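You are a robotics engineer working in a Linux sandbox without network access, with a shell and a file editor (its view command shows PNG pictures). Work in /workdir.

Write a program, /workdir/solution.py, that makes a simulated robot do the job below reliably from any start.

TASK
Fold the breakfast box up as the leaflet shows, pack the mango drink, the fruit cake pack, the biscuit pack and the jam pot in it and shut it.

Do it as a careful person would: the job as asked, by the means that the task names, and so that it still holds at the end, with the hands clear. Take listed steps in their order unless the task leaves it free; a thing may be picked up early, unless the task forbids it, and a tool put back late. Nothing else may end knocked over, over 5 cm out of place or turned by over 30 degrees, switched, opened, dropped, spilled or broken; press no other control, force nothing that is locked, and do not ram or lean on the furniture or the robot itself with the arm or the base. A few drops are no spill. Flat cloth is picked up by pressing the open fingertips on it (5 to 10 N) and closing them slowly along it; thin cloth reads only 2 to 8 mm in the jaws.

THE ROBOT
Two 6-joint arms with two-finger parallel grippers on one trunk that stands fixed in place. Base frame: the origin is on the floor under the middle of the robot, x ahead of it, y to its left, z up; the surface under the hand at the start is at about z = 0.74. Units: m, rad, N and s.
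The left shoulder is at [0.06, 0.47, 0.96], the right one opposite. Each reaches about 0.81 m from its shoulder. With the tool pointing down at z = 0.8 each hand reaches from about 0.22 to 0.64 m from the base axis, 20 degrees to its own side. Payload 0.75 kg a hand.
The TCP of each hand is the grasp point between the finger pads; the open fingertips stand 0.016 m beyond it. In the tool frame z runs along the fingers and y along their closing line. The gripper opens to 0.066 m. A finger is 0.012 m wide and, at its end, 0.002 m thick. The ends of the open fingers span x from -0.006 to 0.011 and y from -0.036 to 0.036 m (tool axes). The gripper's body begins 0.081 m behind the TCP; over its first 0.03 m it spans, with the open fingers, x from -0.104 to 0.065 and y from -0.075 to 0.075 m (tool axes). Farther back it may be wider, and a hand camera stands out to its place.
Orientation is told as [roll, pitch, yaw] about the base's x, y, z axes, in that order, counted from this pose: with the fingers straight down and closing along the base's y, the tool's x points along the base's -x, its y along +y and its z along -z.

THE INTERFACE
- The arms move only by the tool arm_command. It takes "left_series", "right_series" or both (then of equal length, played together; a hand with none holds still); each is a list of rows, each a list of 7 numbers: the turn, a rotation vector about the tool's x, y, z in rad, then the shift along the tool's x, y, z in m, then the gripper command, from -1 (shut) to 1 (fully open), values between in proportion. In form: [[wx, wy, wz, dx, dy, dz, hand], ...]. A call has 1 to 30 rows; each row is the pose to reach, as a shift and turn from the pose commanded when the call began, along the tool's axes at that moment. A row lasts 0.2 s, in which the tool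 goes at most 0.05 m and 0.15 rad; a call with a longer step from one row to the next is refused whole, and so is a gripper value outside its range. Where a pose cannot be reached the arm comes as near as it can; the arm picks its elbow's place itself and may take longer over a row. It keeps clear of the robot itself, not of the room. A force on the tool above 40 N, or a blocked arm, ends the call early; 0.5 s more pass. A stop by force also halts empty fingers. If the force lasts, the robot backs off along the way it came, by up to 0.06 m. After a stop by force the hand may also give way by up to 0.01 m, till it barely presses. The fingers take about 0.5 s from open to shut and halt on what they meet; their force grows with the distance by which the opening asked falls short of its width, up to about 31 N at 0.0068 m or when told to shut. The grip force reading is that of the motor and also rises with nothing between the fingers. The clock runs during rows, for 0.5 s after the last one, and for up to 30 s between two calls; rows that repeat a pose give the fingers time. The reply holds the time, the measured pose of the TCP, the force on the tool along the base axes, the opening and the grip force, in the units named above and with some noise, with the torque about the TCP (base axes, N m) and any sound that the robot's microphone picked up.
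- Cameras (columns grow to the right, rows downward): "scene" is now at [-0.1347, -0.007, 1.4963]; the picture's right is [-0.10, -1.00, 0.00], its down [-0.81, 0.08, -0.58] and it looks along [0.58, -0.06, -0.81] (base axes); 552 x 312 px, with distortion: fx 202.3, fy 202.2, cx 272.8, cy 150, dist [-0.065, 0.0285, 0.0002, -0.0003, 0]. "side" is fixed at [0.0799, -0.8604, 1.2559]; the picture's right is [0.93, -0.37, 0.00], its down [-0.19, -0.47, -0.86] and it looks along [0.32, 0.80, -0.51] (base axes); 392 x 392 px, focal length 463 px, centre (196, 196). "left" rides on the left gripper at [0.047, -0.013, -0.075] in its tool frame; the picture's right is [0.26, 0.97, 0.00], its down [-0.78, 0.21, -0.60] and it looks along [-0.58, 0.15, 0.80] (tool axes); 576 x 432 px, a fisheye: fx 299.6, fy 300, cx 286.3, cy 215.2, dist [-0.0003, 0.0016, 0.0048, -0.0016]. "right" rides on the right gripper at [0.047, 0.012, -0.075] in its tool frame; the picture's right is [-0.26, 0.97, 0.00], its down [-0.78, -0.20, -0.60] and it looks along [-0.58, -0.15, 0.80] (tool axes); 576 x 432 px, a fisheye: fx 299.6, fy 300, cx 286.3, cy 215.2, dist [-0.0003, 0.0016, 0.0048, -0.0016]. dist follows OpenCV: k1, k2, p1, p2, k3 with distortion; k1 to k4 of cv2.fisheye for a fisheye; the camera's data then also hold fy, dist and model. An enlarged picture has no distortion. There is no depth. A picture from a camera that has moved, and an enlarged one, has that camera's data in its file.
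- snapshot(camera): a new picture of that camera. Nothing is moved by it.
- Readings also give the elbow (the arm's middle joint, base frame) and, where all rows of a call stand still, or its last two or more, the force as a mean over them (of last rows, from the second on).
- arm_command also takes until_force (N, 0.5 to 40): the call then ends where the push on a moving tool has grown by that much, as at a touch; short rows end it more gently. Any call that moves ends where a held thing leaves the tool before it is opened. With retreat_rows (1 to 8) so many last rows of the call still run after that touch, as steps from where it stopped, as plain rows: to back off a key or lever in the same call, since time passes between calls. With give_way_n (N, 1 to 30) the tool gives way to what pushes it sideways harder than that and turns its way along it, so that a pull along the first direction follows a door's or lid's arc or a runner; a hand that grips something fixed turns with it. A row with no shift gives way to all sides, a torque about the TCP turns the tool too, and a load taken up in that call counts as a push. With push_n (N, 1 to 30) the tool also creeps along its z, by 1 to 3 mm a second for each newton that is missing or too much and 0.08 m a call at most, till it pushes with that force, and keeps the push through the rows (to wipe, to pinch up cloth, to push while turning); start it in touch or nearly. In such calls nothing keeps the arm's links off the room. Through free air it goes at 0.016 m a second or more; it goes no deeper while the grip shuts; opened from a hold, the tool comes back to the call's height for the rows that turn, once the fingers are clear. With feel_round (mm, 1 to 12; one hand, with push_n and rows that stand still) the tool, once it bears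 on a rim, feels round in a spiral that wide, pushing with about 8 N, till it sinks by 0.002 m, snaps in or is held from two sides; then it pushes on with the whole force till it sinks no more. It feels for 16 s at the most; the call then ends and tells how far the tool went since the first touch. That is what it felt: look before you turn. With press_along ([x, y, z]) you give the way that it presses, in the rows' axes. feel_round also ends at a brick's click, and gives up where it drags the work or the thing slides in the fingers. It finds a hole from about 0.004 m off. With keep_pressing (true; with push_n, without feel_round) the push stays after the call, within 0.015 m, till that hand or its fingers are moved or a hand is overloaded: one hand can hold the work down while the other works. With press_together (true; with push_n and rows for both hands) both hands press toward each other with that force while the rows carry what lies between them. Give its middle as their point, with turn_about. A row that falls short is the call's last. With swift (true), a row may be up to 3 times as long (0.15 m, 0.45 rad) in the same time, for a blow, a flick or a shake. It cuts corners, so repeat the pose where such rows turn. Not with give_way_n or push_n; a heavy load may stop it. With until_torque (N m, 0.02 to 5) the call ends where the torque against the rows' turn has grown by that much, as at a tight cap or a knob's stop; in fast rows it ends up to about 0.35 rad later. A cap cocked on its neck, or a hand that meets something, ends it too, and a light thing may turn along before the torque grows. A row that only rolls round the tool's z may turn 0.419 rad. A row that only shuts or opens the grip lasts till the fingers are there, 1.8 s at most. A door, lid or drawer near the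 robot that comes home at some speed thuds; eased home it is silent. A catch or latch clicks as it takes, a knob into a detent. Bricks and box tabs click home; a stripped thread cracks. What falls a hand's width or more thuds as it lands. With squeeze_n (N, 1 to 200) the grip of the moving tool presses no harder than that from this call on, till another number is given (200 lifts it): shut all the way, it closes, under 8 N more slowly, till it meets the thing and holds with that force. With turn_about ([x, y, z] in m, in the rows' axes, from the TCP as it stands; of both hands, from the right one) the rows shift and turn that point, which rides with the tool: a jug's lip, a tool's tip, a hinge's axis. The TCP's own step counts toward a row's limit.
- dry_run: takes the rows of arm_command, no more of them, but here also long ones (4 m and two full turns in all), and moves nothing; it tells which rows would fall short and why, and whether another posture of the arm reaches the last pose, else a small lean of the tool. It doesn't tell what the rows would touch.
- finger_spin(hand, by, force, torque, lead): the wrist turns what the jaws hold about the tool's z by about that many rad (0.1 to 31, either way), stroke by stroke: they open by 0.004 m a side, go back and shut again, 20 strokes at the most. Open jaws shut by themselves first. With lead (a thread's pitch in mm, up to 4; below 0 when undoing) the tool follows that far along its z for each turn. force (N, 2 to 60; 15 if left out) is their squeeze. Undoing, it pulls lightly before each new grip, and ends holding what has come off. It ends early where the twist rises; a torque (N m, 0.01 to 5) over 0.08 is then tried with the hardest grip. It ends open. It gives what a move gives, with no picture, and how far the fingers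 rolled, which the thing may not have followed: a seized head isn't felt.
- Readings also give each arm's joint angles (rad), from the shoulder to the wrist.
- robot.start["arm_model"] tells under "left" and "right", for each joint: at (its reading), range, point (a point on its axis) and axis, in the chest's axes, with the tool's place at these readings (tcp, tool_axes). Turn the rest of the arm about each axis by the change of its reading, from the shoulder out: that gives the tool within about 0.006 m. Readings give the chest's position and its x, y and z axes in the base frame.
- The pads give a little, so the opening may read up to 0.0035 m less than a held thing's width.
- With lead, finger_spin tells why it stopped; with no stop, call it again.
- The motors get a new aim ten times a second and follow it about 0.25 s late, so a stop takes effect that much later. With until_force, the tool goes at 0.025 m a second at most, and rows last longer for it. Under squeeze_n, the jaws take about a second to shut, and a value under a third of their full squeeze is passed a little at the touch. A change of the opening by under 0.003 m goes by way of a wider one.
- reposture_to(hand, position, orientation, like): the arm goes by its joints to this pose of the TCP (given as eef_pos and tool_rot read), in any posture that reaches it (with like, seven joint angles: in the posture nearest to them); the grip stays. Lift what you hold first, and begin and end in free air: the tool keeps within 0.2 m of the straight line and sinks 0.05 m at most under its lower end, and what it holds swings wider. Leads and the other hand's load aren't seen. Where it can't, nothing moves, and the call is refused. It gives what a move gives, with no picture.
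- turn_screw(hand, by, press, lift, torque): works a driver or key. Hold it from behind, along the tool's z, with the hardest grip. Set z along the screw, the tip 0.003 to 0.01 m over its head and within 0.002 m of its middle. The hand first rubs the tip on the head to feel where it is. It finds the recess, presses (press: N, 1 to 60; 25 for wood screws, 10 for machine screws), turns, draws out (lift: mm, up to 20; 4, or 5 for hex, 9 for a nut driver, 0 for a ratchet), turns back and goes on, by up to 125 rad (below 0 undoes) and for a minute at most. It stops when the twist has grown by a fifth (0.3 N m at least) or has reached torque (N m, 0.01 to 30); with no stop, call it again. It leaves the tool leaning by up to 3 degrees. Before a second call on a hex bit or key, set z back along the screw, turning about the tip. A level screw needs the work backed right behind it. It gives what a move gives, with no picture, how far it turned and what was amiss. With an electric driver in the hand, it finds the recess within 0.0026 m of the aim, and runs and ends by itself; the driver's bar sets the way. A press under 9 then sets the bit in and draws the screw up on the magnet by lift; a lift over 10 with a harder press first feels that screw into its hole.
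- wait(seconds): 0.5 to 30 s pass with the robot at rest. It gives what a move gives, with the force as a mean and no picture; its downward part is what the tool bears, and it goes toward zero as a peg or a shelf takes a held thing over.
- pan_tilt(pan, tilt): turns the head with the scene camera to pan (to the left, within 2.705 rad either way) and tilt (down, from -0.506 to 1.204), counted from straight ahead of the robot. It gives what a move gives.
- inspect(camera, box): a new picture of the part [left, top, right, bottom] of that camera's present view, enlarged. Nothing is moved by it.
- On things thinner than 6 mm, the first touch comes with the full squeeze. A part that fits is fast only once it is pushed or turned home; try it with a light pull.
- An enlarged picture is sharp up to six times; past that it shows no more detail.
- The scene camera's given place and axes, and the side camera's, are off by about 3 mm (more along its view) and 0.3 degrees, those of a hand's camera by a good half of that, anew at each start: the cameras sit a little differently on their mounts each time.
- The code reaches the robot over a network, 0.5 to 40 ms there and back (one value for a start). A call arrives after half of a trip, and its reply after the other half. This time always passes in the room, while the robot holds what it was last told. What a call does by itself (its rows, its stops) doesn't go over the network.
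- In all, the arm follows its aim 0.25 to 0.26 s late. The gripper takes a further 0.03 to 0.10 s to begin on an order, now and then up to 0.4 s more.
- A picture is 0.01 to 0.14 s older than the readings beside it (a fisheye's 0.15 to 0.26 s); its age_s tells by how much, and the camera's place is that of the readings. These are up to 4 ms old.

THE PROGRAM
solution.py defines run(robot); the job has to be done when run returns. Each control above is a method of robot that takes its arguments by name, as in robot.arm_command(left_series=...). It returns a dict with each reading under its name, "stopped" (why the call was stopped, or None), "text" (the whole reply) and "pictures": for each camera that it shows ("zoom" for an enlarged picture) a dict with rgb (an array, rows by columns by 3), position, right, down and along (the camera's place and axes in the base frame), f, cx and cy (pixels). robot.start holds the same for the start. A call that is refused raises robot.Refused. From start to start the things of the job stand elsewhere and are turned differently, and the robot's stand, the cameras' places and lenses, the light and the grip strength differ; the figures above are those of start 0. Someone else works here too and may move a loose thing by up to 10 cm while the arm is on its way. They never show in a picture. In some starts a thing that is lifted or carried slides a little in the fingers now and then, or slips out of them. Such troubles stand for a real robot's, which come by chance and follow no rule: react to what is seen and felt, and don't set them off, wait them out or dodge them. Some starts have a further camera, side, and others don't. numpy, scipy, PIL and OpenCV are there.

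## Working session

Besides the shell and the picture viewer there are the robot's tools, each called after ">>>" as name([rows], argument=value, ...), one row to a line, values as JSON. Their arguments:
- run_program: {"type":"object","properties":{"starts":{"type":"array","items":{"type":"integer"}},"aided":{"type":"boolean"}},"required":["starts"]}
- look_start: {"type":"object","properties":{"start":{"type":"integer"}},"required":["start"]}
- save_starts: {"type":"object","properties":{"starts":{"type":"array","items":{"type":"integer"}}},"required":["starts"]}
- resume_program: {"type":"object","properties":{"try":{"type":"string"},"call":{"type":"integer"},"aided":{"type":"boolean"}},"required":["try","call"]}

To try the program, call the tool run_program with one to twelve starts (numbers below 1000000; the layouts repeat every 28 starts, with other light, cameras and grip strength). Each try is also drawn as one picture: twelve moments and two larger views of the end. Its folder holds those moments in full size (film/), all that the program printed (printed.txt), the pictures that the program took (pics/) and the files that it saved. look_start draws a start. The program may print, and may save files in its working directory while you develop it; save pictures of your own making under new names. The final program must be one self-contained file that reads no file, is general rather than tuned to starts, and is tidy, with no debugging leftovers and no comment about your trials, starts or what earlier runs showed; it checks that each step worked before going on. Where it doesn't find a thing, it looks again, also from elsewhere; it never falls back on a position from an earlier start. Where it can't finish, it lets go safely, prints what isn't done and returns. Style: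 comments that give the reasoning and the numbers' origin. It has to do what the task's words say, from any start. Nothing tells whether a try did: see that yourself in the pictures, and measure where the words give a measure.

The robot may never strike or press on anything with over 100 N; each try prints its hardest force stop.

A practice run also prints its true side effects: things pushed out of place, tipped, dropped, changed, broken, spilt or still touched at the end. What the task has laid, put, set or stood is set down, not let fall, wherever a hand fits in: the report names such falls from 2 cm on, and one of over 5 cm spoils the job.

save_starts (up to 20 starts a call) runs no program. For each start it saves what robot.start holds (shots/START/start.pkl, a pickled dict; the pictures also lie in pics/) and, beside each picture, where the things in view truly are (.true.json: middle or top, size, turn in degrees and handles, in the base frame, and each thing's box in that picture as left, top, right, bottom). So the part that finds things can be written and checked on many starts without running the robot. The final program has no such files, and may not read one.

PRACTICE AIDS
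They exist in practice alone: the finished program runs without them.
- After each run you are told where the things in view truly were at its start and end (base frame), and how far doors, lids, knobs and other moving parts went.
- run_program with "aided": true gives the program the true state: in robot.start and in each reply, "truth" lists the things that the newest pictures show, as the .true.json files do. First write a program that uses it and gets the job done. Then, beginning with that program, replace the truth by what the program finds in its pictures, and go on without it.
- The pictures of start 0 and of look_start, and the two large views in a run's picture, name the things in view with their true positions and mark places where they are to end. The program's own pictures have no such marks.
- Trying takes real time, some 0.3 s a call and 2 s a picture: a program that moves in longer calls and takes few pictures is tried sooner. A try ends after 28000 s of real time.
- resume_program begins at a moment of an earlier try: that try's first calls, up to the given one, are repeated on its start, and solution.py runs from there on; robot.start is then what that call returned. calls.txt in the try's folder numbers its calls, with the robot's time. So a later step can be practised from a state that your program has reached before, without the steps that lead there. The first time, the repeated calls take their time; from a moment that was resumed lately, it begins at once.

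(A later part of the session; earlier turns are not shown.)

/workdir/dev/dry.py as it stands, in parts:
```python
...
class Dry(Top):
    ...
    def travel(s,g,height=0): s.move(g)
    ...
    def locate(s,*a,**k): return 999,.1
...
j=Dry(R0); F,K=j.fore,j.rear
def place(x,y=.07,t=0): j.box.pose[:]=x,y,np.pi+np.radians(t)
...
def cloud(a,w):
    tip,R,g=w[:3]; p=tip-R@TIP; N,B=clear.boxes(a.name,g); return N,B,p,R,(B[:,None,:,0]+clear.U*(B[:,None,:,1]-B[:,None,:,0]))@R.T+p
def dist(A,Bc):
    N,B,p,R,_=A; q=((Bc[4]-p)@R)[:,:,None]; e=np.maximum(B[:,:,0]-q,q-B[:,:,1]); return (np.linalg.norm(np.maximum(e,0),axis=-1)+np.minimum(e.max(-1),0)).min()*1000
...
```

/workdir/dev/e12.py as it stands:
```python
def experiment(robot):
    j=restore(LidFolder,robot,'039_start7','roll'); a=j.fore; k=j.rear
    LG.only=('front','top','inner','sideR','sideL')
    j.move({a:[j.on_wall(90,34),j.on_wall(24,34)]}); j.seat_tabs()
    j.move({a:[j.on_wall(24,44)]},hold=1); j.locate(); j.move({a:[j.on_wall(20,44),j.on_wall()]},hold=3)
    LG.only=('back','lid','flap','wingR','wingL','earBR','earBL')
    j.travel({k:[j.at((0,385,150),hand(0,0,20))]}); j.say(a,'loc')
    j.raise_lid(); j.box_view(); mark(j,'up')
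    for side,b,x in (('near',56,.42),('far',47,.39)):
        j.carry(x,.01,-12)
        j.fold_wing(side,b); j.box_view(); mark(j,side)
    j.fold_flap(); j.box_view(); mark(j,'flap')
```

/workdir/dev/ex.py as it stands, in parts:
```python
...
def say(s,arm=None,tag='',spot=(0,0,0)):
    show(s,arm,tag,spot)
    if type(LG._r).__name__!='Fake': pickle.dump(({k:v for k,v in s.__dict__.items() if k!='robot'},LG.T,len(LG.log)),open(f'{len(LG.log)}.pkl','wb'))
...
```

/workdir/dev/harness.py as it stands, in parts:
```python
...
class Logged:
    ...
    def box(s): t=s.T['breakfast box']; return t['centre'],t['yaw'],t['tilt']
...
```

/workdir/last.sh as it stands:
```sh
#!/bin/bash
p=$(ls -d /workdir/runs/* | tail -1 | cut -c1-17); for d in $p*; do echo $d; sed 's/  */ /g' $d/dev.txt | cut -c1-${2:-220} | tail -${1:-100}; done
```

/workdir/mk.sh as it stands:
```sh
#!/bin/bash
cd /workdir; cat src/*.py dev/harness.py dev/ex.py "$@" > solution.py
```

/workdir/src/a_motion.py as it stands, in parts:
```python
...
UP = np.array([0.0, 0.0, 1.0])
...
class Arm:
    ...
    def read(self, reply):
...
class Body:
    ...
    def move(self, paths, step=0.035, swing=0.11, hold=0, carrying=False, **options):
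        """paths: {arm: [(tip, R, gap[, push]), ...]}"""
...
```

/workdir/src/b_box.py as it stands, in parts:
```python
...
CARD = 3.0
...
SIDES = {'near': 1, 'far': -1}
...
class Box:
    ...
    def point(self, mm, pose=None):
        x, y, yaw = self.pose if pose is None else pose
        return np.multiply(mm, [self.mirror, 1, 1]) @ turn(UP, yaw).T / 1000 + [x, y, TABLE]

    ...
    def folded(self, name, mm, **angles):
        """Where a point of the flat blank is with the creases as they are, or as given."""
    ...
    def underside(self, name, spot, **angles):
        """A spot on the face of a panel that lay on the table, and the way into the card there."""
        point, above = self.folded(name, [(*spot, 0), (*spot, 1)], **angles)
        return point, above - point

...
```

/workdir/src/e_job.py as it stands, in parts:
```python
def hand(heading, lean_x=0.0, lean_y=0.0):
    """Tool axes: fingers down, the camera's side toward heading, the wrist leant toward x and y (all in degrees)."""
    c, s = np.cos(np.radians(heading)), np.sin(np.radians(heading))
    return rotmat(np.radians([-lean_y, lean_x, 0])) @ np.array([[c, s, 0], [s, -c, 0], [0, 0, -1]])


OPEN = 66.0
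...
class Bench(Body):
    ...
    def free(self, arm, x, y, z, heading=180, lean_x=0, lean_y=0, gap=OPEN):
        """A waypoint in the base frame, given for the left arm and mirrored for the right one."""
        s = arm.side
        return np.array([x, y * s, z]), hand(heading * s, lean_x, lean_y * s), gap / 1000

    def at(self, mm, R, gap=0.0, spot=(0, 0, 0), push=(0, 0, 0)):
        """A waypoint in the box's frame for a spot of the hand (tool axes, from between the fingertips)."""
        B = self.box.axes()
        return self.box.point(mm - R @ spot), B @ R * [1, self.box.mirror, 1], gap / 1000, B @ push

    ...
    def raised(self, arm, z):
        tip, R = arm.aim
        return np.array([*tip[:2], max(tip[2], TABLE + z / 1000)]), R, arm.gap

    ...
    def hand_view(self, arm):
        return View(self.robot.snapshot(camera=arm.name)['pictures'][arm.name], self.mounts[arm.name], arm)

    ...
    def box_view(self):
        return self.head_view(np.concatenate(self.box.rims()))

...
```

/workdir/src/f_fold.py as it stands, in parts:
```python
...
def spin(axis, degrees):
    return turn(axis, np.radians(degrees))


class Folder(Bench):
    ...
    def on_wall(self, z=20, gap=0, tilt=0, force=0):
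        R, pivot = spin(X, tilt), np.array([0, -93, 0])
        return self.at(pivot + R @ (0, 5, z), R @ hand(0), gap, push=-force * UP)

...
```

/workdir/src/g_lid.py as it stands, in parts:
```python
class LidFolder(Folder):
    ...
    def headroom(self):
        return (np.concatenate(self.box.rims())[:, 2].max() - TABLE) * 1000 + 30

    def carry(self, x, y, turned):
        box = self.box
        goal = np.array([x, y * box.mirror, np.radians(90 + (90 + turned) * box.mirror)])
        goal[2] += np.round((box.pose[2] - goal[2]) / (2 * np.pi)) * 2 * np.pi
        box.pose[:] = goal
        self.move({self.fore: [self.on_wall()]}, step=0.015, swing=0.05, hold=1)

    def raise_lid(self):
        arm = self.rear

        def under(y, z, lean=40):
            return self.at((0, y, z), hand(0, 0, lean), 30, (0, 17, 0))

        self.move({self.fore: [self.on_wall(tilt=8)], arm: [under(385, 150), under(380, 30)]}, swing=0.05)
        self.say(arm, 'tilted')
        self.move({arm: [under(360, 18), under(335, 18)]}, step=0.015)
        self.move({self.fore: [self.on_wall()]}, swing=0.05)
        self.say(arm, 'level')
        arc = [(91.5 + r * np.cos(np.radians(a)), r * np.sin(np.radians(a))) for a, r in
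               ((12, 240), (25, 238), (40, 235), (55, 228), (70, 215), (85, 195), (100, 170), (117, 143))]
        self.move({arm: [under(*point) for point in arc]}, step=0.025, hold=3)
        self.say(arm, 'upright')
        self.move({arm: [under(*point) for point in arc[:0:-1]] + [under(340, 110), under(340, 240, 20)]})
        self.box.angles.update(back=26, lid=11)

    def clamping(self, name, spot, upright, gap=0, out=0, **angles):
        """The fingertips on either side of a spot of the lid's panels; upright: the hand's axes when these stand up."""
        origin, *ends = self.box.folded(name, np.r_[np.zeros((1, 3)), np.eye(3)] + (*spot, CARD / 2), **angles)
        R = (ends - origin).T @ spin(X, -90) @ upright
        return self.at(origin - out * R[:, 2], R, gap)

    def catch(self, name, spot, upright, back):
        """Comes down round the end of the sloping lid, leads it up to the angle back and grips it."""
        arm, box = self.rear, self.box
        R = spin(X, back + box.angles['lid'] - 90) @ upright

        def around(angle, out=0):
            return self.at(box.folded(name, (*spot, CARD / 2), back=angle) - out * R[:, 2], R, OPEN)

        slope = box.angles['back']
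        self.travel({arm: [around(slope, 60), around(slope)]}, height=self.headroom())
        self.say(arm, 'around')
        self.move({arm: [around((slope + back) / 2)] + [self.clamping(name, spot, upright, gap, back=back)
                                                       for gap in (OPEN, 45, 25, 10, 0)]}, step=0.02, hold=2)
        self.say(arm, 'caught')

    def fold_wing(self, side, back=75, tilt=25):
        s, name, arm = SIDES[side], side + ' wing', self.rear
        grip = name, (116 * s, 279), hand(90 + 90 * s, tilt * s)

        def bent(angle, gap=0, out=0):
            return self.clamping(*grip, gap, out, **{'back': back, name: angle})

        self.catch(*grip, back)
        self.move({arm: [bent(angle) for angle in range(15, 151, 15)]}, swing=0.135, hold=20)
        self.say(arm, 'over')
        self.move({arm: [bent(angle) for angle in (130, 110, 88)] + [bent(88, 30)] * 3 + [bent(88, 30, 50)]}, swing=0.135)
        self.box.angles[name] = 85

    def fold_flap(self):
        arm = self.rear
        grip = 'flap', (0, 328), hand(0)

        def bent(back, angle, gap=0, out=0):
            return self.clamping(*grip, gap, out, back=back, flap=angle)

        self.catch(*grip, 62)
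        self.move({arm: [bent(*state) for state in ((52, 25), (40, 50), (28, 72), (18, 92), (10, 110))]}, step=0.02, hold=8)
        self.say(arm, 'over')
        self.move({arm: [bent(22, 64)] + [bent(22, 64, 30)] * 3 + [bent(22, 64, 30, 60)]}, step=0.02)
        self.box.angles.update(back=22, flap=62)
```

>>> resume_program(try="039_start7", call=150, aided=true)

```text
start 7: the program ran to its end; ended at 387 s after 40 calls; force stops 0; side effects: hk box front is still touched; hk box inner is still touched; picture: runs/045_start7/film.png
truly, at the start (base frame, m): breakfast box middle [0.462, 0.07, 0.741], turned -175.0 degrees; mango drink middle [0.319, 0.318, 0.756], turned 78.0 degrees; breakfast box inside top [0.462, 0.068, 0.743], turned -175.0 degrees; fruit cake pack middle [0.329, 0.442, 0.756], turned -48.0 degrees; biscuit pack middle [0.327, -0.371, 0.753], turned -134.0 degrees; jam pot middle [0.445, -0.479, 0.757], turned 174.0 degrees; breakfast box inner wall middle [0.446, 0.244, 0.741], turned to -0.0 degrees (shut 90.0, open 0.0); breakfast box wall top middle [0.448, 0.215, 0.741], turned to -0.0 degrees (shut 90.0, open 0.0); breakfast box front wall middle [0.451, 0.187, 0.741], turned to -0.0 degrees (shut 90.0, open 0.0); breakfast box right lid wing middle [0.373, -0.172, 0.741], turned to 0.0 degrees (shut 90.0, open 0.0); breakfast box right back ear middle [0.352, -0.058, 0.741], turned to 0.0 degrees (shut 90.0, open 0.0); breakfast box right front ear middle [0.329, 0.175, 0.741], turned to -0.0 degrees (shut 90.0, open 0.0); breakfast box left front ear middle [0.572, 0.198, 0.741], turned to -0.0 degrees (shut 90.0, open 0.0); breakfast box lid middle [0.484, -0.158, 0.741], turned to 0.0 degrees (shut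 90.0, open 0.0); breakfast box back wall middle [0.473, -0.047, 0.741], turned to -0.0 degrees (shut 90.0, open 0.0); breakfast box right side middle [0.341, 0.058, 0.741], turned to 0.0 degrees (shut 90.0, open 0.0)
truly, at the end (base frame, m): breakfast box middle [0.385, 0.009, 0.744], turned 168.0 degrees; mango drink middle [0.319, 0.318, 0.756], turned 78.0 degrees; breakfast box inside top [0.385, 0.007, 0.746], turned 168.0 degrees; fruit cake pack middle [0.329, 0.442, 0.756], turned -48.0 degrees; biscuit pack middle [0.323, -0.374, 0.753], turned -130.0 degrees; jam pot middle [0.468, -0.464, 0.757], turned 168.0 degrees; breakfast box inner wall middle [0.403, 0.092, 0.772], turned to 100.0 degrees (shut 90.0, open 0.0); breakfast box wall top middle [0.404, 0.095, 0.797], turned to 80.4 degrees (shut 90.0, open 0.0); breakfast box front wall middle [0.404, 0.098, 0.771], turned to 89.6 degrees (shut 90.0, open 0.0); breakfast box left front ear middle [0.47, 0.081, 0.771], turned to 89.6 degrees (shut 90.0, open 0.0); breakfast box right front ear middle [0.337, 0.11, 0.771], turned to 89.6 degrees (shut 90.0, open 0.0); breakfast box lid flap middle [0.32, -0.289, 0.849], turned to 1.2 degrees (shut 90.0, open 0.0); breakfast box left side middle [0.48, -0.012, 0.77], turned to 89.4 degrees (shut 90.0, open 0.0); breakfast box right side middle [0.29, 0.029, 0.77], turned to 88.8 degrees (shut 90.0, open 0.0); breakfast box lid middle [0.339, -0.201, 0.789], turned to 35.3 degrees (shut 90.0, open 0.0); breakfast box left back ear middle [0.433, -0.091, 0.769], turned to 92.1 degrees (shut 90.0, open 0.0)
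truly, parts that move: breakfast box inner wall turns from 90 (shut) to 0 (open) degrees: -0 at the start, -0 to 109.3 on the way, 100 at the end; breakfast box wall top turns from 90 (shut) to 0 (open) degrees: -0 at the start, -0 to 80.4 on the way, 80.4 at the end; breakfast box front wall turns from 90 (shut) to 0 (open) degrees: -0 at the start, -0 to 90.5 on the way, 89.6 at the end; breakfast box right lid wing turns from 90 (shut) to 0 (open) degrees: 0 at the start, 0 to 0 on the way, 0 at the end; breakfast box right back ear turns from 90 (shut) to 0 (open) degrees: 0 at the start, 0 to 91.1 on the way, 90.9 at the end; breakfast box right front ear turns from 90 (shut) to 0 (open) degrees: -0 at the start, -0 to 90 on the way, 89.6 at the end; breakfast box left front ear turns from 90 (shut) to 0 (open) degrees: -0 at the start, -0 to 90 on the way, 89.6 at the end; breakfast box lid turns from 90 (shut) to 0 (open) degrees: 0 at the start, -0.8 to 126.8 on the way, 35.3 at the end
```

```bash
cd /workdir && ./last.sh
```

```text
/workdir/runs/045_start7
 !! 155 {'heard': 'click, click'}
seated 155 295.6 l [ 1.8 -87.8 15.6] F [-1. 2. 20.] 8.8 front=89.6 top=80.3 inner=100.1 sideR=88.8 sideL=89.6 err[5.5 1.2 1.5]
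loc 160 303.1 l [ -0.9 -86.7 23.8] F [-3. 2. 13.] 8.5 earBR=90.9 earBL=92.2 err[ 5.1 2.5 -0.1]
tilted 161 305.9 r [ -0. 389.7 19. ] F [6. 1. 2.] 29.9 back=18? earBR=90.9? earBL=92.2 err[4.6 0.7 0. ] tilt 7
level 163 308.4 r [ -7.3 353.5 10.4] F [ 6. 11. 14.] 29.2 back=6? lid=5.2 earBR=90.9? earBL=92.2? err[ 1.1 -6.6 0.6]
upright 165 314.8 r [ 0.4 40.8 116.2] F [6. 6. 2.] 29.9 back=7? lid=126.8 flap=1.4 earBR=90.9 earBL=92.2 err[ 3.5 -2.8 1.5]
MARK up 167 319.0 back=7? lid=126.8? flap=1.3 earBR=90.9 earBL=92.2 err[ 3.5 -1.8 0.8]
around 170 328.4 r [113.9 244.4 108. ] F [2. 5. 2.] 66.0 lid=55.8 flap=1.3 earBR=90.9? earBL=92.2? err[3.1 0.6 0.2]
caught 171 332.4 r [115.4 172.3 169.9] F [0. 4. 0.] 0.0 lid=55.8 flap=1.3 earBR=90.9? earBL=92.2? err[3.1 0.6 0.2]
over 174 342.6 r [ 71.2 162.3 176. ] F [-5. -5. 0.] 0.0 lid=55.8 flap=1.3 earBR=90.9? earBL=92.2? err[3.1 0.6 0.2]
MARK near 176 346.1 lid=55.8? flap=1.3 earBR=90.9? earBL=92.1 err[3.1 0.6 0.2]
around 178 352.0 r [-115.8 246.6 106.2] F [-2. -0. 3.] 66.0 lid=55.4 flap=1.2 earBR=90.9? earBL=92.1? err[ 3.7 0.9 -0.1]
caught 179 355.4 r [-114.8 197.3 154.4] F [7. 4. 0.] 0.0 lid=55.4 flap=1.2 earBR=90.9? earBL=92.1? err[ 4. 0.9 -0. ]
over 182 365.7 r [-70.5 188.1 161.6] F [-4. -5. 0.] 0.0 back=-1? lid=55.4 flap=1.2 earBR=90.9? earBL=92.1? err[ 4.7 0.9 -0.1]
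MARK far 184 369.5 back=-1? lid=55.4 flap=1.2 earBR=90.9? earBL=92.1? err[4.8 0.6 0.1]
around 185 374.1 r [ 0. 283.8 136.6] F [-1. -1. 3.] 66.0 back=-1? lid=53.1 flap=1.2 earBR=90.9? earBL=92.1? err[5.1 0.6 0.2]
caught 186 378.1 r [ -0.3 169.8 224.1] F [ 4. 6. -2.] 0.0 back=-1? lid=56.7 flap=1.2 earBR=90.9? earBL=92.1 err[5.1 0.6 0.2] tilt 1
over 188 383.4 r [ 0.5 293.2 81.8] F [3. 5. 1.] 0.0 back=-2? lid=29.0 flap=1.2 earBR=90.9? earBL=92.1? err[5.1 0.6 0.2] tilt 1
MARK flap 190 386.6 back=-2? lid=35.3 flap=1.2 earBR=90.9? earBL=92.1 err[ 5. 0.9 -0. ] tilt 1
```

```bash
cd /workdir && python3 - <<'E'
p='/workdir/src/g_lid.py'; s=open(p).read()
i=s.index("    def raise_lid"); k=s.index("    def clamping")
s=s[:i]+'''    def raise_lid(self):
        arm = self.rear

        def leading(tilt, back, gap=0, out=0):
            T, pivot = spin(X, tilt), np.array([0, -93, 0])
            R = hand(0, 0, 90 - tilt - back)
            return self.at(pivot + T @ (self.box.folded('lid', (0, 302 + out, CARD / 2), back=back) - pivot), R, gap)

        self.travel({arm: [leading(27, -2, OPEN, 85)]}, height=190)
        self.move({self.fore: [self.on_wall(tilt=28)]}, swing=0.06)
        self.move({arm: [leading(27, -2, gap) for gap in (OPEN, OPEN, 45, 25, 10, 0)]}, step=0.02, hold=2)
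        self.say(arm, 'gripped')
        states = (22, 8), (16, 20), (8, 36), (0, 52), (0, 66), (0, 80), (0, 93)
        self.move({self.fore: [self.on_wall(tilt=tilt) for tilt, _ in states], arm: [leading(*state) for state in states]},
                  step=0.02, swing=0.06, hold=5)
        self.say(arm, 'upright')
        self.move({arm: [leading(0, back) for back in (78, 63, 48)] + [leading(0, 48, 45), leading(0, 40, 45), leading(0, 33, 45, 80)]})
        self.box.angles.update(back=26)

'''+s[k:]
s=s.replace("self.catch(*grip, 62)","self.catch(*grip, 70)").replace("((52, 25), (40, 50), (28, 72), (18, 92), (10, 110))","((60, 25), (47, 50), (34, 72), (22, 92), (14, 110))").replace("bent(22,","bent(26,").replace("back=22","back=26")
open(p,'w').write(s)
p='/workdir/dev/e12.py'; s=open(p).read()
s=s.replace("('near',56,.42),('far',47,.39)","('near',67,.42),('far',58,.39)").replace("    j.travel({k:[j.at((0,385,150),hand(0,0,20))]}); j.say(a,'loc')\n","")
open(p,'w').write(s)
E
./mk.sh dev/e12.py && CL=14 python3 dev/fake.py 7
```

```text
7 | sim time | 306.6 | lines | 14 | experiment:1068 raise_lid:940 move:165 Error Failed('the right hand cannot reach [ 0.4337 -0.0614  0.9517] [ 0.8272  0.8889  0.4627 -0.0213  1.8683  0.8918]')
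```

```bash
cd /workdir && python3 - <<'E'
p='/workdir/src/g_lid.py'; s=open(p).read()
s=s.replace("def carry(self, x, y, turned):","def carry(self, x, y, turned, tilt=0):").replace("self.move({self.fore: [self.on_wall()]}, step=0.015, swing=0.05, hold=1)","self.move({self.fore: [self.on_wall(tilt=tilt)]}, step=0.015, swing=0.06, hold=1)")
s=s.replace("""        self.travel({arm: [leading(27, -2, OPEN, 85)]}, height=190)
        self.move({self.fore: [self.on_wall(tilt=28)]}, swing=0.06)
""","""        self.travel({arm: [self.free(arm, 0.37, 0.42, 0.97, 180, 0, 40)]})
        self.move({self.fore: [self.on_wall(tilt=12)]}, swing=0.06)
        self.carry(0.4, -0.02, -12, tilt=28)
        self.move({arm: [leading(27, -2, OPEN, 85)]})
""")
open(p,'w').write(s)
E
sed -i 's/j.carry(x,.01,-12)/j.carry(x,-.01,-12)/' dev/e12.py; ./mk.sh dev/e12.py && CL=24 python3 dev/fake.py 7
```

```text
7 | sim time | 380.5 | lines | 50
    send:207<seat_tabs:893< hands 23 lrail/rcam
    send:207<travel:587<catch:963 plate 3 rf3+
    send:207<catch:965<fold_wing:976 plate 11 rf2+
```

```bash
cd /workdir && sed -i "s/('near',67,.42)/('near',68,.44)/" dev/e12.py; ./mk.sh dev/e12.py && CL=40 python3 dev/fake.py 7
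```

```text
7 | sim time | 381.1 | lines | 50
    send:207< hands 33 lrail/rcam
    send:207<seat_tabs:892< hands 33 lrail/rcam
    send:207<seat_tabs:893< hands 23 lrail/rcam
    send:207<carry:925< reach 38 q2=0.97
    send:207<travel:587<catch:963 reach 22 q5=0.34
    send:207<travel:587<catch:963 plate 4 rbracket
    send:207<travel:587<catch:963 leaflet 28 rbracket
    send:207<catch:965<fold_wing:976 reach 29 q5=0.36
    send:207<catch:965<fold_wing:976 plate 18 rbracket
    send:207<catch:965<fold_wing:976 leaflet 36 rbracket
    send:207<fold_wing:977< leaflet 37 rbracket
```

```bash
cd /workdir && python3 - <<'E'
p='/workdir/src/g_lid.py'; s=open(p).read()
s=s.replace("def clamping(self, name, spot, upright, gap","def clamping(self, name, spot, heading, tilt, gap").replace("spin(X, -90) @ upright","spin(X, -90) @ hand(heading, tilt)")
s=s.replace("def catch(self, name, spot, upright, back)","def catch(self, name, spot, heading, tilt, back)").replace("R = spin(X, back + box.angles['lid'] - 90) @ upright","R = hand(heading, 0.4 * tilt, 16)").replace("self.clamping(name, spot, upright, gap","self.clamping(name, spot, heading, tilt, gap")
s=s.replace("hand(90 + 90 * s, tilt * s)","90 + 90 * s, tilt * s").replace("(0, 328), hand(0)","(0, 328), 0, 0")
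open(p,'w').write(s)
E
sed -i "s/('near',68,.44)/('near',68,.425)/" dev/e12.py; ./mk.sh dev/e12.py && CL=30 python3 dev/fake.py 7
```

```text
7 | sim time | 380.9 | lines | 50
    send:207<seat_tabs:893< hands 23 lrail/rcam
    send:207<travel:587<catch:963 plate 18 rf2+
    send:207<catch:965<fold_wing:976 plate 22 rf2+
```

>>> resume_program(try="039_start7", call=150, aided=true)

```text
start 7: the program ran to its end; ended at 392 s after 40 calls; force stops 0; side effects: hk box front is still touched; hk box inner is still touched; picture: runs/046_start7/film.png
truly, at the start (base frame, m): breakfast box middle [0.462, 0.07, 0.741], turned -175.0 degrees; mango drink middle [0.319, 0.318, 0.756], turned 78.0 degrees; breakfast box inside top [0.462, 0.068, 0.743], turned -175.0 degrees; fruit cake pack middle [0.329, 0.442, 0.756], turned -48.0 degrees; biscuit pack middle [0.327, -0.371, 0.753], turned -134.0 degrees; jam pot middle [0.445, -0.479, 0.757], turned 174.0 degrees; breakfast box inner wall middle [0.446, 0.244, 0.741], turned to -0.0 degrees (shut 90.0, open 0.0); breakfast box wall top middle [0.448, 0.215, 0.741], turned to -0.0 degrees (shut 90.0, open 0.0); breakfast box front wall middle [0.451, 0.187, 0.741], turned to -0.0 degrees (shut 90.0, open 0.0); breakfast box right lid wing middle [0.373, -0.172, 0.741], turned to 0.0 degrees (shut 90.0, open 0.0); breakfast box right back ear middle [0.352, -0.058, 0.741], turned to 0.0 degrees (shut 90.0, open 0.0); breakfast box right front ear middle [0.329, 0.175, 0.741], turned to -0.0 degrees (shut 90.0, open 0.0); breakfast box left front ear middle [0.572, 0.198, 0.741], turned to -0.0 degrees (shut 90.0, open 0.0); breakfast box lid middle [0.484, -0.158, 0.741], turned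 to 0.0 degrees (shut 90.0, open 0.0); breakfast box back wall middle [0.473, -0.047, 0.741], turned to -0.0 degrees (shut 90.0, open 0.0); breakfast box right side middle [0.341, 0.058, 0.741], turned to 0.0 degrees (shut 90.0, open 0.0)
truly, at the end (base frame, m): breakfast box middle [0.385, -0.011, 0.744], turned 168.0 degrees; mango drink middle [0.319, 0.318, 0.756], turned 78.0 degrees; breakfast box inside top [0.384, -0.013, 0.745], turned 168.0 degrees; fruit cake pack middle [0.329, 0.442, 0.756], turned -48.0 degrees; biscuit pack middle [0.323, -0.373, 0.753], turned -130.0 degrees; jam pot middle [0.445, -0.479, 0.757], turned 174.0 degrees; breakfast box wall top middle [0.403, 0.075, 0.796], turned to 80.8 degrees (shut 90.0, open 0.0); breakfast box inner wall middle [0.402, 0.072, 0.772], turned to 99.6 degrees (shut 90.0, open 0.0); breakfast box front wall middle [0.404, 0.078, 0.771], turned to 89.6 degrees (shut 90.0, open 0.0); breakfast box left front ear middle [0.469, 0.061, 0.771], turned to 89.6 degrees (shut 90.0, open 0.0); breakfast box right front ear middle [0.337, 0.089, 0.771], turned to 89.6 degrees (shut 90.0, open 0.0); breakfast box lid flap middle [0.315, -0.331, 0.807], turned to -11.0 degrees (shut 90.0, open 0.0); breakfast box left side middle [0.479, -0.032, 0.77], turned to 89.5 degrees (shut 90.0, open 0.0); breakfast box right side middle [0.29, 0.009, 0.769], turned to 88.8 degrees (shut 90.0, open 0.0); breakfast box lid middle [0.337, -0.23, 0.782], turned to -2.4 degrees (shut 90.0, open 0.0); breakfast box right lid wing middle [0.245, -0.207, 0.801], turned to 81.2 degrees (shut 90.0, open 0.0)
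truly, parts that move: breakfast box inner wall turns from 90 (shut) to 0 (open) degrees: -0 at the start, -0 to 109.8 on the way, 99.6 at the end; breakfast box wall top turns from 90 (shut) to 0 (open) degrees: -0 at the start, -0 to 80.9 on the way, 80.8 at the end; breakfast box front wall turns from 90 (shut) to 0 (open) degrees: -0 at the start, -0 to 90 on the way, 89.6 at the end; breakfast box right lid wing turns from 90 (shut) to 0 (open) degrees: 0 at the start, 0 to 140.8 on the way, 81.2 at the end; breakfast box right back ear turns from 90 (shut) to 0 (open) degrees: 0 at the start, 0 to 91.1 on the way, 90.8 at the end; breakfast box right front ear turns from 90 (shut) to 0 (open) degrees: -0 at the start, -0 to 89.6 on the way, 89.6 at the end; breakfast box left front ear turns from 90 (shut) to 0 (open) degrees: -0 at the start, -0 to 89.6 on the way, 89.6 at the end; breakfast box lid turns from 90 (shut) to 0 (open) degrees: 0 at the start, -5.2 to 10.4 on the way, -2.4 at the end
```

```bash
cd /workdir && ./last.sh | sed 's/earB[RL]=[0-9.?]* //g'
```

```text
/workdir/runs/046_start7
 !! 155 {'heard': 'click, click'}
seated 155 295.9 l [ 1. -87.2 15.5] F [ 0. 1. 19.] 8.8 front=89.6 top=80.5 inner=99.9 sideR=88.8 sideL=89.7 err[5.1 1.9 1.1]
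gripped 164 312.6 r [ -1. 259. 173.6] F [4. 3. 0.] 2.0 back=61? lid=-1.0 err[ 1.1 -7.4 0.2] tilt 27
upright 166 319.6 r [ -1.2 82.7 211. ] F [ 4. 10. -3.] 2.0 back=85? lid=8.9 err[3.1 0.4 0.2]
MARK up 168 323.5 back=31? err[3.7 0.8 0.4]
around 171 333.1 r [115.3 257.6 85.6] F [-1. -1. 2.] 66.0 back=30? err[6.3 3.1 0.7]
caught 172 337.1 r [114.9 160.8 175.9] F [ 0. 6. -0.] 2.0 back=65? lid=3.9 err[6. 3.1 0.7]
over 174 346.3 r [ 77.3 152. 178.8] F [-0. -4. -1.] 2.7 back=70? lid=-5.2 flap=-24.8 wingR=140.8 err[ 2.3 -1. 1.3]
MARK near 176 349.9 back=70? lid=-5.2? flap=-24.8? wingR=81.2 err[ 1.6 -0.4 0.9]
around 178 355.9 r [-115.9 259.1 84.6] F [-2. -0. 3.] 66.0 back=22? lid=-1.8 flap=-11.0 wingR=81.2? err[4.3 0.4 0.2]
caught 179 359.9 r [-115.3 190.6 160.3] F [4. 2. 0.] 0.0 back=22? lid=-1.8 flap=-11.0? wingR=81.2? err[4.6 0.4 0.3]
over 182 370.0 r [-70.4 180.2 167.9] F [-3. -4. 0.] 0.0 back=22? lid=-1.8 flap=-11.0 wingR=81.2? err[5.3 0.4 0.2]
MARK far 184 373.8 back=22? lid=-1.8? flap=-11.0? wingR=81.2? err[5.3 0.6 0.2]
around 185 378.4 r [ 0.7 302.1 107. ] F [-2. -1. 3.] 66.0 back=21? lid=-1.8 flap=-11.0 wingR=81.2 err[5.3 0.6 0.2] tilt 1
caught 186 382.8 r [ 1.7 171.4 224.1] F [ 3. 4. -1.] 0.0 back=21? lid=-1.8 flap=-11.0? wingR=81.2? err[5.3 0.6 0.2] tilt 1
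over 188 388.4 r [ -0.3 299.9 66.4] F [2. 4. 1.] 0.0 back=17? lid=-2.3 flap=-11.0 wingR=81.2 err[5.2 0.8 0.1] tilt 1
MARK flap 190 391.5 back=16? lid=-2.4 flap=-11.0 wingR=81.2 err[5.3 1.1 0. ] tilt 1
```

```bash
cd /workdir && cat > dev/d2.py <<'E'
from dry import *
place(.41,-.01,-12); j.box.angles['back']=62
g=np.array([(x,y,3.) for x in range(-92,93,4) for y in range(240,357,4) if abs(x)<=np.interp(y,(315,316,356),(92,86,75))])
pts=j.box.point(j.box.folded('lid',g))
for side,s in SIDES.items():
  for spot in ((116,279),(120,283),(124,283)):
    o=[]
    for tilt in (5,12,18,25):
        w=j.clamping(side+' wing',(spot[0]*s,spot[1]),90+90*s,tilt*s,3,**{side+' wing':150})
        N,B,p,R,_=cloud(K,w); d=[dist((N,B[i:i+1],p,R,0),(0,0,0,0,pts[None])) for i in range(len(N))]
        o.append(f"{tilt}: rail {d[0]:.0f} cam {d[2]:.0f} f {min(d[4:]):.0f}{N[4+int(np.argmin(d[4:]))]}")
    print(side,spot,*o,sep=' | ')
E
cd dev && python3 d2.py
```

```text
near | (116, 279) | 5: rail 16 cam 12 f -11f3- | 12: rail 10 cam 6 f -11f3- | 18: rail 4 cam 5 f -9f3- | 25: rail -3 cam 8 f -6f3-
near | (120, 283) | 5: rail 20 cam 11 f -8f2- | 12: rail 14 cam 7 f -8f3- | 18: rail 8 cam 9 f -7f3- | 25: rail -0 cam 12 f -5f3-
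near | (124, 283) | 5: rail 20 cam 8 f -7f3- | 12: rail 14 cam 8 f -7f3- | 18: rail 8 cam 10 f -7f3- | 25: rail 0 cam 14 f -3f3-
far | (116, 279) | 5: rail 16 cam 12 f -11f3+ | 12: rail 10 cam 6 f -11f3+ | 18: rail 4 cam 4 f -9f3+ | 25: rail -3 cam 3 f -6f3+
far | (120, 283) | 5: rail 20 cam 11 f -8f2+ | 12: rail 14 cam 7 f -8f3+ | 18: rail 8 cam 8 f -7f3+ | 25: rail -0 cam 7 f -5f3+
far | (124, 283) | 5: rail 20 cam 8 f -7f3+ | 12: rail 14 cam 7 f -7f3+ | 18: rail 8 cam 8 f -7f3+ | 25: rail 0 cam 7 f -3f3+
```

```bash
cd /workdir && python3 - <<'E'
p='/workdir/src/g_lid.py'; s=open(p).read()
s=s.replace("""        slope = box.angles['back']
        self.travel({arm: [around(slope, 60), around(slope)]}, height=self.headroom())""","""        self.travel({arm: [around(13, 110), around(13)]}, height=self.headroom())""")
s=s.replace("[around((slope + back) / 2)]","[around(28), around(43)]").replace("back=angle) - out * R[:, 2], R, OPEN)","back=angle) - out * R[:, 2] + 4 * Y, R, OPEN)")
s=s.replace("tilt=25):","tilt=20):").replace("(116 * s, 279)","(121 * s, 282)").replace("range(15, 151, 15)","range(13, 149, 15)")
s+='''
    def shut_lid(self):
        fore, rear, box = self.fore, self.rear, self.box

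        def behind(y, z, gap=OPEN, lean=36, push=(0, 0, 0)):
            return self.at((0, y, z), hand(0, 0, lean), gap, (0, gap / 2 + 2, 0), push)

        def on_lid(angle, force=2):
            point, normal = box.underside('lid', (0, 142.7 + 57), back=90, lid=angle)
            return behind(*point[1:], push=normal * force)

        def before(y, z, force=0):
            return self.at((0, y, z), hand(0, 0, -40), 0, (0, -2, 0), Y * force)

        def on_flap(lid, flap, force=0, away=0):
            point, normal = box.underside('flap', (0, 315.6 + 22), back=90, lid=lid, flap=flap)
            return before(*(point - away * normal)[1:], force)

        self.travel({fore: [before(-115, 28)], rear: [behind(345, 22, 0)]}, height=self.headroom())
        self.locate()
        self.move({fore: [before(-94, 28)]}, step=0.01)
        self.move({rear: [behind(91.5 + r * np.cos(np.radians(a)), r * np.sin(np.radians(a)), OPEN * (a > 40)) for a, r in (
            (6, 212), (15, 203), (28, 198), (42, 192), (56, 180), (70, 155), (82, 125))] + [on_lid(0)]}, step=0.02)
        self.say(rear, 'upright')
        for angles in ((12, 24, 36), (48, 60), (72,)):
            self.move({rear: [on_lid(angle) for angle in angles]}, step=0.006, hold=1)
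            self.say(rear, angles)
        self.box_view()
        self.move({fore: [before(-130, 45), on_flap(72, 55, away=22)]}, step=0.02)
        self.hand_view(fore)
        self.move({fore: [on_flap(72, 62), on_flap(72, 82, 3), on_flap(72, 106, 7)]}, step=0.008, hold=1)
        self.say(fore, 'flap in')
        self.move({fore: [on_flap(80, 102, 7)], rear: [on_lid(81, 5)]}, step=0.006, hold=1)
        self.say(fore, 'entered')
        self.move({fore: [before(-100, 70), before(-100, 115)]})
        self.say(fore, 'left')
        self.move({fore: [self.at((0, -62, z), hand(0, 0, -20), push=-force * UP) for z, force in ((110, 0), (80, 0), (53, 4))],
                   rear: [on_lid(81, 5)] * 2 + [on_lid(88)]}, step=0.012, hold=3)
        self.say(fore, 'down')
        self.move({arm: [self.raised(arm, 130)] for arm in self.arms})
        box.angles.update(back=90, lid=90, flap=90)
'''
open(p,'w').write(s)
E
echo "    j.carry(.42,.01,0); j.release_wall(); mark(j,'open'); j.shut_lid(); j.box_view(); mark(j,'shut'); j.call('wait',seconds=10); j.box_view(); j.say()" >> dev/e12.py;  ./mk.sh dev/e12.py && CL=20 python3 dev/fake.py 7
```

```text
7 | sim time | 319.4 | lines | 22 | experiment:1113 fold_wing:975 catch:962 travel:587 move:165 Error Failed('the right hand cannot reach [ 0.2482 -0.2598  0.7844] [ 0.8176  0.0572  2.6052  0.1373  0.2078 -2.1739]')
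```

```bash
cd /workdir && sed -i 's/R = hand(heading, 0.4 \* tilt, 16)/R = hand(heading, 0, 14)/' src/g_lid.py; ./mk.sh dev/e12.py && CL=24 python3 dev/fake.py 7
```

```text
7 | sim time | 414.3 | lines | 78
    send:207<seat_tabs:893< hands 23 lrail/rcam
    send:207<travel:587<catch:962 plate 9 rf3+
    send:207<catch:964<fold_wing:975 plate 10 rf3+
```

```bash
cd /workdir && sed -i "s/('near',68,.425)/('near',68,.432)/; s/j.carry(x,-.01,-12)/j.carry(x,-.01,-10)/" dev/e12.py; ./mk.sh dev/e12.py && CL=24 python3 dev/fake.py 7
```

```text
7 | sim time | 414.3 | lines | 78
    send:207<seat_tabs:893< hands 23 lrail/rcam
    send:207<travel:587<catch:962 plate 18 rrail
```

>>> resume_program(try="039_start7", call=150, aided=true)

```text
start 7: the program ran to its end; ended at 440 s after 62 calls; force stops 0; side effects: none; picture: runs/047_start7/film.png
truly, at the start (base frame, m): breakfast box middle [0.462, 0.07, 0.741], turned -175.0 degrees; mango drink middle [0.319, 0.318, 0.756], turned 78.0 degrees; breakfast box inside top [0.462, 0.068, 0.743], turned -175.0 degrees; fruit cake pack middle [0.329, 0.442, 0.756], turned -48.0 degrees; biscuit pack middle [0.327, -0.371, 0.753], turned -134.0 degrees; jam pot middle [0.445, -0.479, 0.757], turned 174.0 degrees; breakfast box inner wall middle [0.446, 0.244, 0.741], turned to -0.0 degrees (shut 90.0, open 0.0); breakfast box wall top middle [0.448, 0.215, 0.741], turned to -0.0 degrees (shut 90.0, open 0.0); breakfast box front wall middle [0.451, 0.187, 0.741], turned to -0.0 degrees (shut 90.0, open 0.0); breakfast box right lid wing middle [0.373, -0.172, 0.741], turned to 0.0 degrees (shut 90.0, open 0.0); breakfast box right back ear middle [0.352, -0.058, 0.741], turned to 0.0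 degrees (shut 90.0, open 0.0); breakfast box right front ear middle [0.329, 0.175, 0.741], turned to -0.0 degrees (shut 90.0, open 0.0); breakfast box left front ear middle [0.572, 0.198, 0.741], turned to -0.0 degrees (shut 90.0, open 0.0); breakfast box lid middle [0.484, -0.158, 0.741], turned to 0.0 degrees (shut 90.0, open 0.0); breakfast box back wall middle [0.473, -0.047, 0.741], turned to -0.0 degrees (shut 90.0, open 0.0); breakfast box right side middle [0.341, 0.058, 0.741], turned to 0.0 degrees (shut 90.0, open 0.0)
truly, at the end (base frame, m): breakfast box middle [0.416, 0.015, 0.741], turned 179.0 degrees; mango drink middle [0.319, 0.318, 0.756], turned 78.0 degrees; fruit cake pack middle [0.329, 0.442, 0.756], turned -48.0 degrees; biscuit pack middle [0.324, -0.373, 0.753], turned -131.0 degrees; jam pot middle [0.445, -0.479, 0.757], turned 174.0 degrees; breakfast box lid flap middle [0.417, 0.094, 0.797], turned to 89.7 degrees (shut 90.0, open 0.0); breakfast box wall top middle [0.418, 0.103, 0.793], turned to 80.4 degrees (shut 90.0, open 0.0); breakfast box lid middle [0.416, 0.005, 0.805], turned to 86.2 degrees (shut 90.0, open 0.0); breakfast box back wall middle [0.414, -0.079, 0.767], turned to 85.4 degrees (shut 90.0, open 0.0); breakfast box inner wall middle [0.418, 0.1, 0.769], turned to 98.7 degrees (shut 90.0, open 0.0); breakfast box front wall middle [0.418, 0.107, 0.767], turned to 89.5 degrees (shut 90.0, open 0.0); breakfast box left back ear middle [0.483, -0.073, 0.767], turned to 92.5 degrees (shut 90.0, open 0.0); breakfast box right back ear middle [0.346, -0.071, 0.767], turned to 91.3 degrees (shut 90.0, open 0.0); breakfast box right front ear middle [0.35, 0.105, 0.767], turned to 89.6 degrees (shut 90.0, open 0.0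); breakfast box left lid wing middle [0.528, 0.006, 0.807], turned to -5.4 degrees (shut 90.0, open 0.0); breakfast box right lid wing middle [0.304, 0.01, 0.807], turned to -5.5 degrees (shut 90.0, open 0.0)
truly, parts that move: breakfast box inner wall turns from 90 (shut) to 0 (open) degrees: -0 at the start, -0 to 109.8 on the way, 98.7 at the end; breakfast box wall top turns from 90 (shut) to 0 (open) degrees: -0 at the start, -0 to 80.7 on the way, 80.4 at the end; breakfast box front wall turns from 90 (shut) to 0 (open) degrees: -0 at the start, -0 to 90 on the way, 89.5 at the end; breakfast box right lid wing turns from 90 (shut) to 0 (open) degrees: 0 at the start, -5.5 to 0 on the way, -5.5 at the end; breakfast box right back ear turns from 90 (shut) to 0 (open) degrees: 0 at the start, 0 to 91.3 on the way, 91.3 at the end; breakfast box right front ear turns from 90 (shut) to 0 (open) degrees: -0 at the start, -0 to 89.6 on the way, 89.6 at the end; breakfast box left front ear turns from 90 (shut) to 0 (open) degrees: -0 at the start, -0 to 89.6 on the way, 89.6 at the end; breakfast box lid turns from 90 (shut) to 0 (open) degrees: 0 at the start, -2.5 to 93.6 on the way, 86.2 at the end
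```

```bash
cd /workdir && ./last.sh | sed 's/earB[RL]=9[0-2][0-9.?]* //g'
```

```text
/workdir/runs/047_start7
 !! 155 {'heard': 'click, click'}
seated 155 296.0 l [ 0.6 -87. 15.6] F [-4. 5. 20.] 8.8 front=89.6 top=80.3 inner=100.1 sideR=88.8 sideL=89.4 err[4.8 2.2 1. ]
gripped 164 313.6 r [ -1.5 258.8 174.3] F [2. 3. 2.] 2.0 back=60? err[ 2.8 -9.1 0.2] tilt 27
upright 166 320.7 r [ -1.5 82.1 212.4] F [ 4. 10. -3.] 2.0 back=83? lid=10.0 err[ 3. -1.9 0.7]
MARK up 168 324.5 back=29? err[ 4.1 -0.7 0.8]
around 171 334.7 r [120.6 278.3 45.9] F [-2. -1. 2.] 66.0 back=19? lid=-2.4 err[4.2 0.4 1.2]
caught 172 339.6 r [121.3 160.1 179.1] F [ 1. 5. -0.] 0.0 back=19? lid=-2.4? err[ 4.3 -0.1 1.4]
over 174 348.8 r [ 67.4 147.6 185.4] F [-4. -4. -0.] 0.0 back=19? lid=-2.4 err[3.9 0.2 1.1]
MARK near 176 352.4 back=19.2 lid=-2.4? err[4. 0.2 1.1]
around 179 359.4 r [-120. 280.6 44.7] F [-3. 0. 3.] 66.0 back=18? lid=-2.4 err[ 4.1 -0.7 0.3]
caught 180 364.2 r [-120.3 192.3 162.4] F [7. 3. 1.] 0.0 back=17? lid=-2.4 err[ 4.4 -0.3 0.4] tilt 1
over 183 374.1 r [-66.5 178.5 172.2] F [-4. -5. -1.] 0.0 back=17? lid=-2.4 err[4.1 0.3 0.3] tilt 1
MARK far 185 377.8 back=17? lid=-2.4? err[4.1 0.5 0.3] tilt 1
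around 187 383.4 r [ -0.2 322.8 55.8] F [-2. -1. 2.] 66.0 back=16? lid=-2.5 err[4.1 0.8 0.3] tilt 1
caught 188 388.9 r [ 0.6 172.4 223.4] F [5. 4. 0.] 2.0 back=64? lid=5.6 err[3.4 0.5 0.4] tilt 1
over 190 394.4 r [ -0.1 300.9 66.5] F [3. 6. 2.] 2.0 back=10? flap=108.4 err[4.1 0.3 0.3] tilt 2
MARK flap 192 397.6 back=23? flap=58.6 err[3.9 0.5 0.4] tilt 2
MARK open 194 401.2 back=27? flap=58.5 err[3.7 0.9 0.6]
upright 198 411.2 r [ 0.9 120.4 89.6] F [6. 5. 1.] 65.6 back=85.8 lid=6.6 flap=58.5? err[ 5.1 -0.2 0.1]
(12, 24, 36) 199 413.8 r [-0.1 87.6 79.8] F [6. 7. 3.] 65.6 back=90.5 lid=32.4 flap=58.5? err[ 4.8 -0.2 0.1]
(48, 60) 200 415.8 r [-0.1 69.9 62.7] F [4. 5. 4.] 66.0 back=90.5 lid=58.0 flap=58.1 err[ 4.8 -0.2 0.1]
(72,) 201 417.1 r [ 0.6 65.3 52.6] F [4. 5. 4.] 66.0 back=90.5 lid=70.0 flap=58.1 err[ 4.8 -0.2 0.1]
flap in 205 421.4 l [ -0.9 -76. 84. ] F [ 5. -8. 2.] 0.0 back=88.6 lid=73.7 flap=103.9 err[ 4.8 -0.2 0.1]
entered 206 423.0 l [ -0.3 -79. 61.6] F [-1. -3. 3.] 0.0 back=85.3 lid=85.6 flap=95.0 err[ 4.4 -0.2 -0.2]
left 207 424.4 l [ -0.1 -102.2 114.1] F [ 2. 0. -4.] 0.0 back=85.2 lid=86.2 flap=89.5 err[ 4.1 -1.2 0.1]
down 208 427.6 l [ 1.4 -63.4 56.4] F [ 1. -4. 11.] 0.0 back=85.4 lid=93.6 flap=85.6 err[ 4.1 -1.5 0.1]
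MARK shut 210 428.9 back=85.4 lid=86.2 flap=89.7 err[ 5.4 -4.9 0.3]
 212 439.5 back=85.4 lid=86.2 flap=89.7 err[ 5.4 -4.9 0.3]
```

```bash
cd /workdir && python3 - <<'E'
p='/workdir/src/g_lid.py'; s=open(p).read()
i=s.index("        def around("); k=s.index("        self.say(arm, 'caught')")
s=s[:i]+'''        def under(angle, beyond=0, up=0):
            point = box.folded(name, (*spot, 0), back=angle) + beyond * Y - up * R[:, 2]
            return self.at(point, R, OPEN, hand(heading).T @ Y * OPEN / 2)

        self.travel({arm: [under(9, 42, 110), under(9, 42)]}, height=self.headroom())
        self.move({arm: [under(angle) for angle in (9, 20, 32, 44, back - 8)]
                   + [self.clamping(name, spot, heading, tilt, gap, back=back) for gap in (OPEN, 45, 25, 10, 0)]}, step=0.02, hold=2)
'''+s[k:]
open(p,'w').write(s)
E
./mk.sh dev/e12.py && CL=20 python3 dev/fake.py 7
```

```text
7 | sim time | 418.2 | lines | 78
    send:207<travel:587<catch:963 plate 12 rrail
    send:207<catch:964<fold_wing:975 plate 12 rrail
```

>>> resume_program(try="039_start7", call=150, aided=true)

```text
start 7: the program ran to its end; ended at 442 s after 65 calls; force stops 0; side effects: none; picture: runs/048_start7/film.png
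truly, at the start (base frame, m): breakfast box middle [0.462, 0.07, 0.741], turned -175.0 degrees; mango drink middle [0.319, 0.318, 0.756], turned 78.0 degrees; breakfast box inside top [0.462, 0.068, 0.743], turned -175.0 degrees; fruit cake pack middle [0.329, 0.442, 0.756], turned -48.0 degrees; biscuit pack middle [0.327, -0.371, 0.753], turned -134.0 degrees; jam pot middle [0.445, -0.479, 0.757], turned 174.0 degrees; breakfast box inner wall middle [0.446, 0.244, 0.741], turned to -0.0 degrees (shut 90.0, open 0.0); breakfast box wall top middle [0.448, 0.215, 0.741], turned to -0.0 degrees (shut 90.0, open 0.0); breakfast box front wall middle [0.451, 0.187, 0.741], turned to -0.0 degrees (shut 90.0, open 0.0); breakfast box right lid wing middle [0.373, -0.172, 0.741], turned to 0.0 degrees (shut 90.0, open 0.0); breakfast box right back ear middle [0.352, -0.058, 0.741], turned to 0.0 degrees (shut 90.0, open 0.0); breakfast box right front ear middle [0.329, 0.175, 0.741], turned to -0.0 degrees (shut 90.0, open 0.0); breakfast box left front ear middle [0.572, 0.198, 0.741], turned to -0.0 degrees (shut 90.0, open 0.0); breakfast box lid middle [0.484, -0.158, 0.741], turned to 0.0 degrees (shut 90.0, open 0.0); breakfast box back wall middle [0.473, -0.047, 0.741], turned to -0.0 degrees (shut 90.0, open 0.0); breakfast box right side middle [0.341, 0.058, 0.741], turned to 0.0 degrees (shut 90.0, open 0.0)
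truly, at the end (base frame, m): breakfast box middle [0.414, 0.012, 0.741], turned 179.0 degrees; mango drink middle [0.319, 0.318, 0.756], turned 78.0 degrees; fruit cake pack middle [0.329, 0.442, 0.756], turned -48.0 degrees; biscuit pack middle [0.323, -0.374, 0.753], turned -130.0 degrees; jam pot middle [0.445, -0.479, 0.757], turned 174.0 degrees; breakfast box wall top middle [0.415, 0.1, 0.793], turned to 80.5 degrees (shut 90.0, open 0.0); breakfast box lid middle [0.414, 0.005, 0.79], turned to 94.0 degrees (shut 90.0, open 0.0); breakfast box back wall middle [0.412, -0.081, 0.767], turned to 87.6 degrees (shut 90.0, open 0.0); breakfast box inner wall middle [0.415, 0.097, 0.769], turned to 98.6 degrees (shut 90.0, open 0.0); breakfast box lid flap middle [0.415, 0.092, 0.766], turned to 85.7 degrees (shut 90.0, open 0.0); breakfast box front wall middle [0.415, 0.104, 0.767], turned to 89.5 degrees (shut 90.0, open 0.0); breakfast box left back ear middle [0.481, -0.078, 0.767], turned to 89.5 degrees (shut 90.0, open 0.0); breakfast box right back ear middle [0.344, -0.075, 0.767], turned to 89.7 degrees (shut 90.0, open 0.0); breakfast box right front ear middle [0.348, 0.101, 0.767], turned to 89.6 degrees (shut 90.0, open 0.0); breakfast box left lid wing middle [0.507, 0.006, 0.77], turned to 87.9 degrees (shut 90.0, open 0.0); breakfast box left side middle [0.511, 0.01, 0.767], turned to 89.5 degrees (shut 90.0, open 0.0)
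truly, parts that move: breakfast box inner wall turns from 90 (shut) to 0 (open) degrees: -0 at the start, -0 to 109.3 on the way, 98.6 at the end; breakfast box wall top turns from 90 (shut) to 0 (open) degrees: -0 at the start, -0 to 80.8 on the way, 80.5 at the end; breakfast box front wall turns from 90 (shut) to 0 (open) degrees: -0 at the start, -0 to 90 on the way, 89.5 at the end; breakfast box right lid wing turns from 90 (shut) to 0 (open) degrees: 0 at the start, -0.6 to 141.9 on the way, 87.5 at the end; breakfast box right back ear turns from 90 (shut) to 0 (open) degrees: 0 at the start, 0 to 91.2 on the way, 89.7 at the end; breakfast box right front ear turns from 90 (shut) to 0 (open) degrees: -0 at the start, -0 to 89.6 on the way, 89.6 at the end; breakfast box left front ear turns from 90 (shut) to 0 (open) degrees: -0 at the start, -0 to 89.6 on the way, 89.6 at the end; breakfast box lid turns from 90 (shut) to 0 (open) degrees: 0 at the start, -3.1 to 94 on the way, 94 at the end
```

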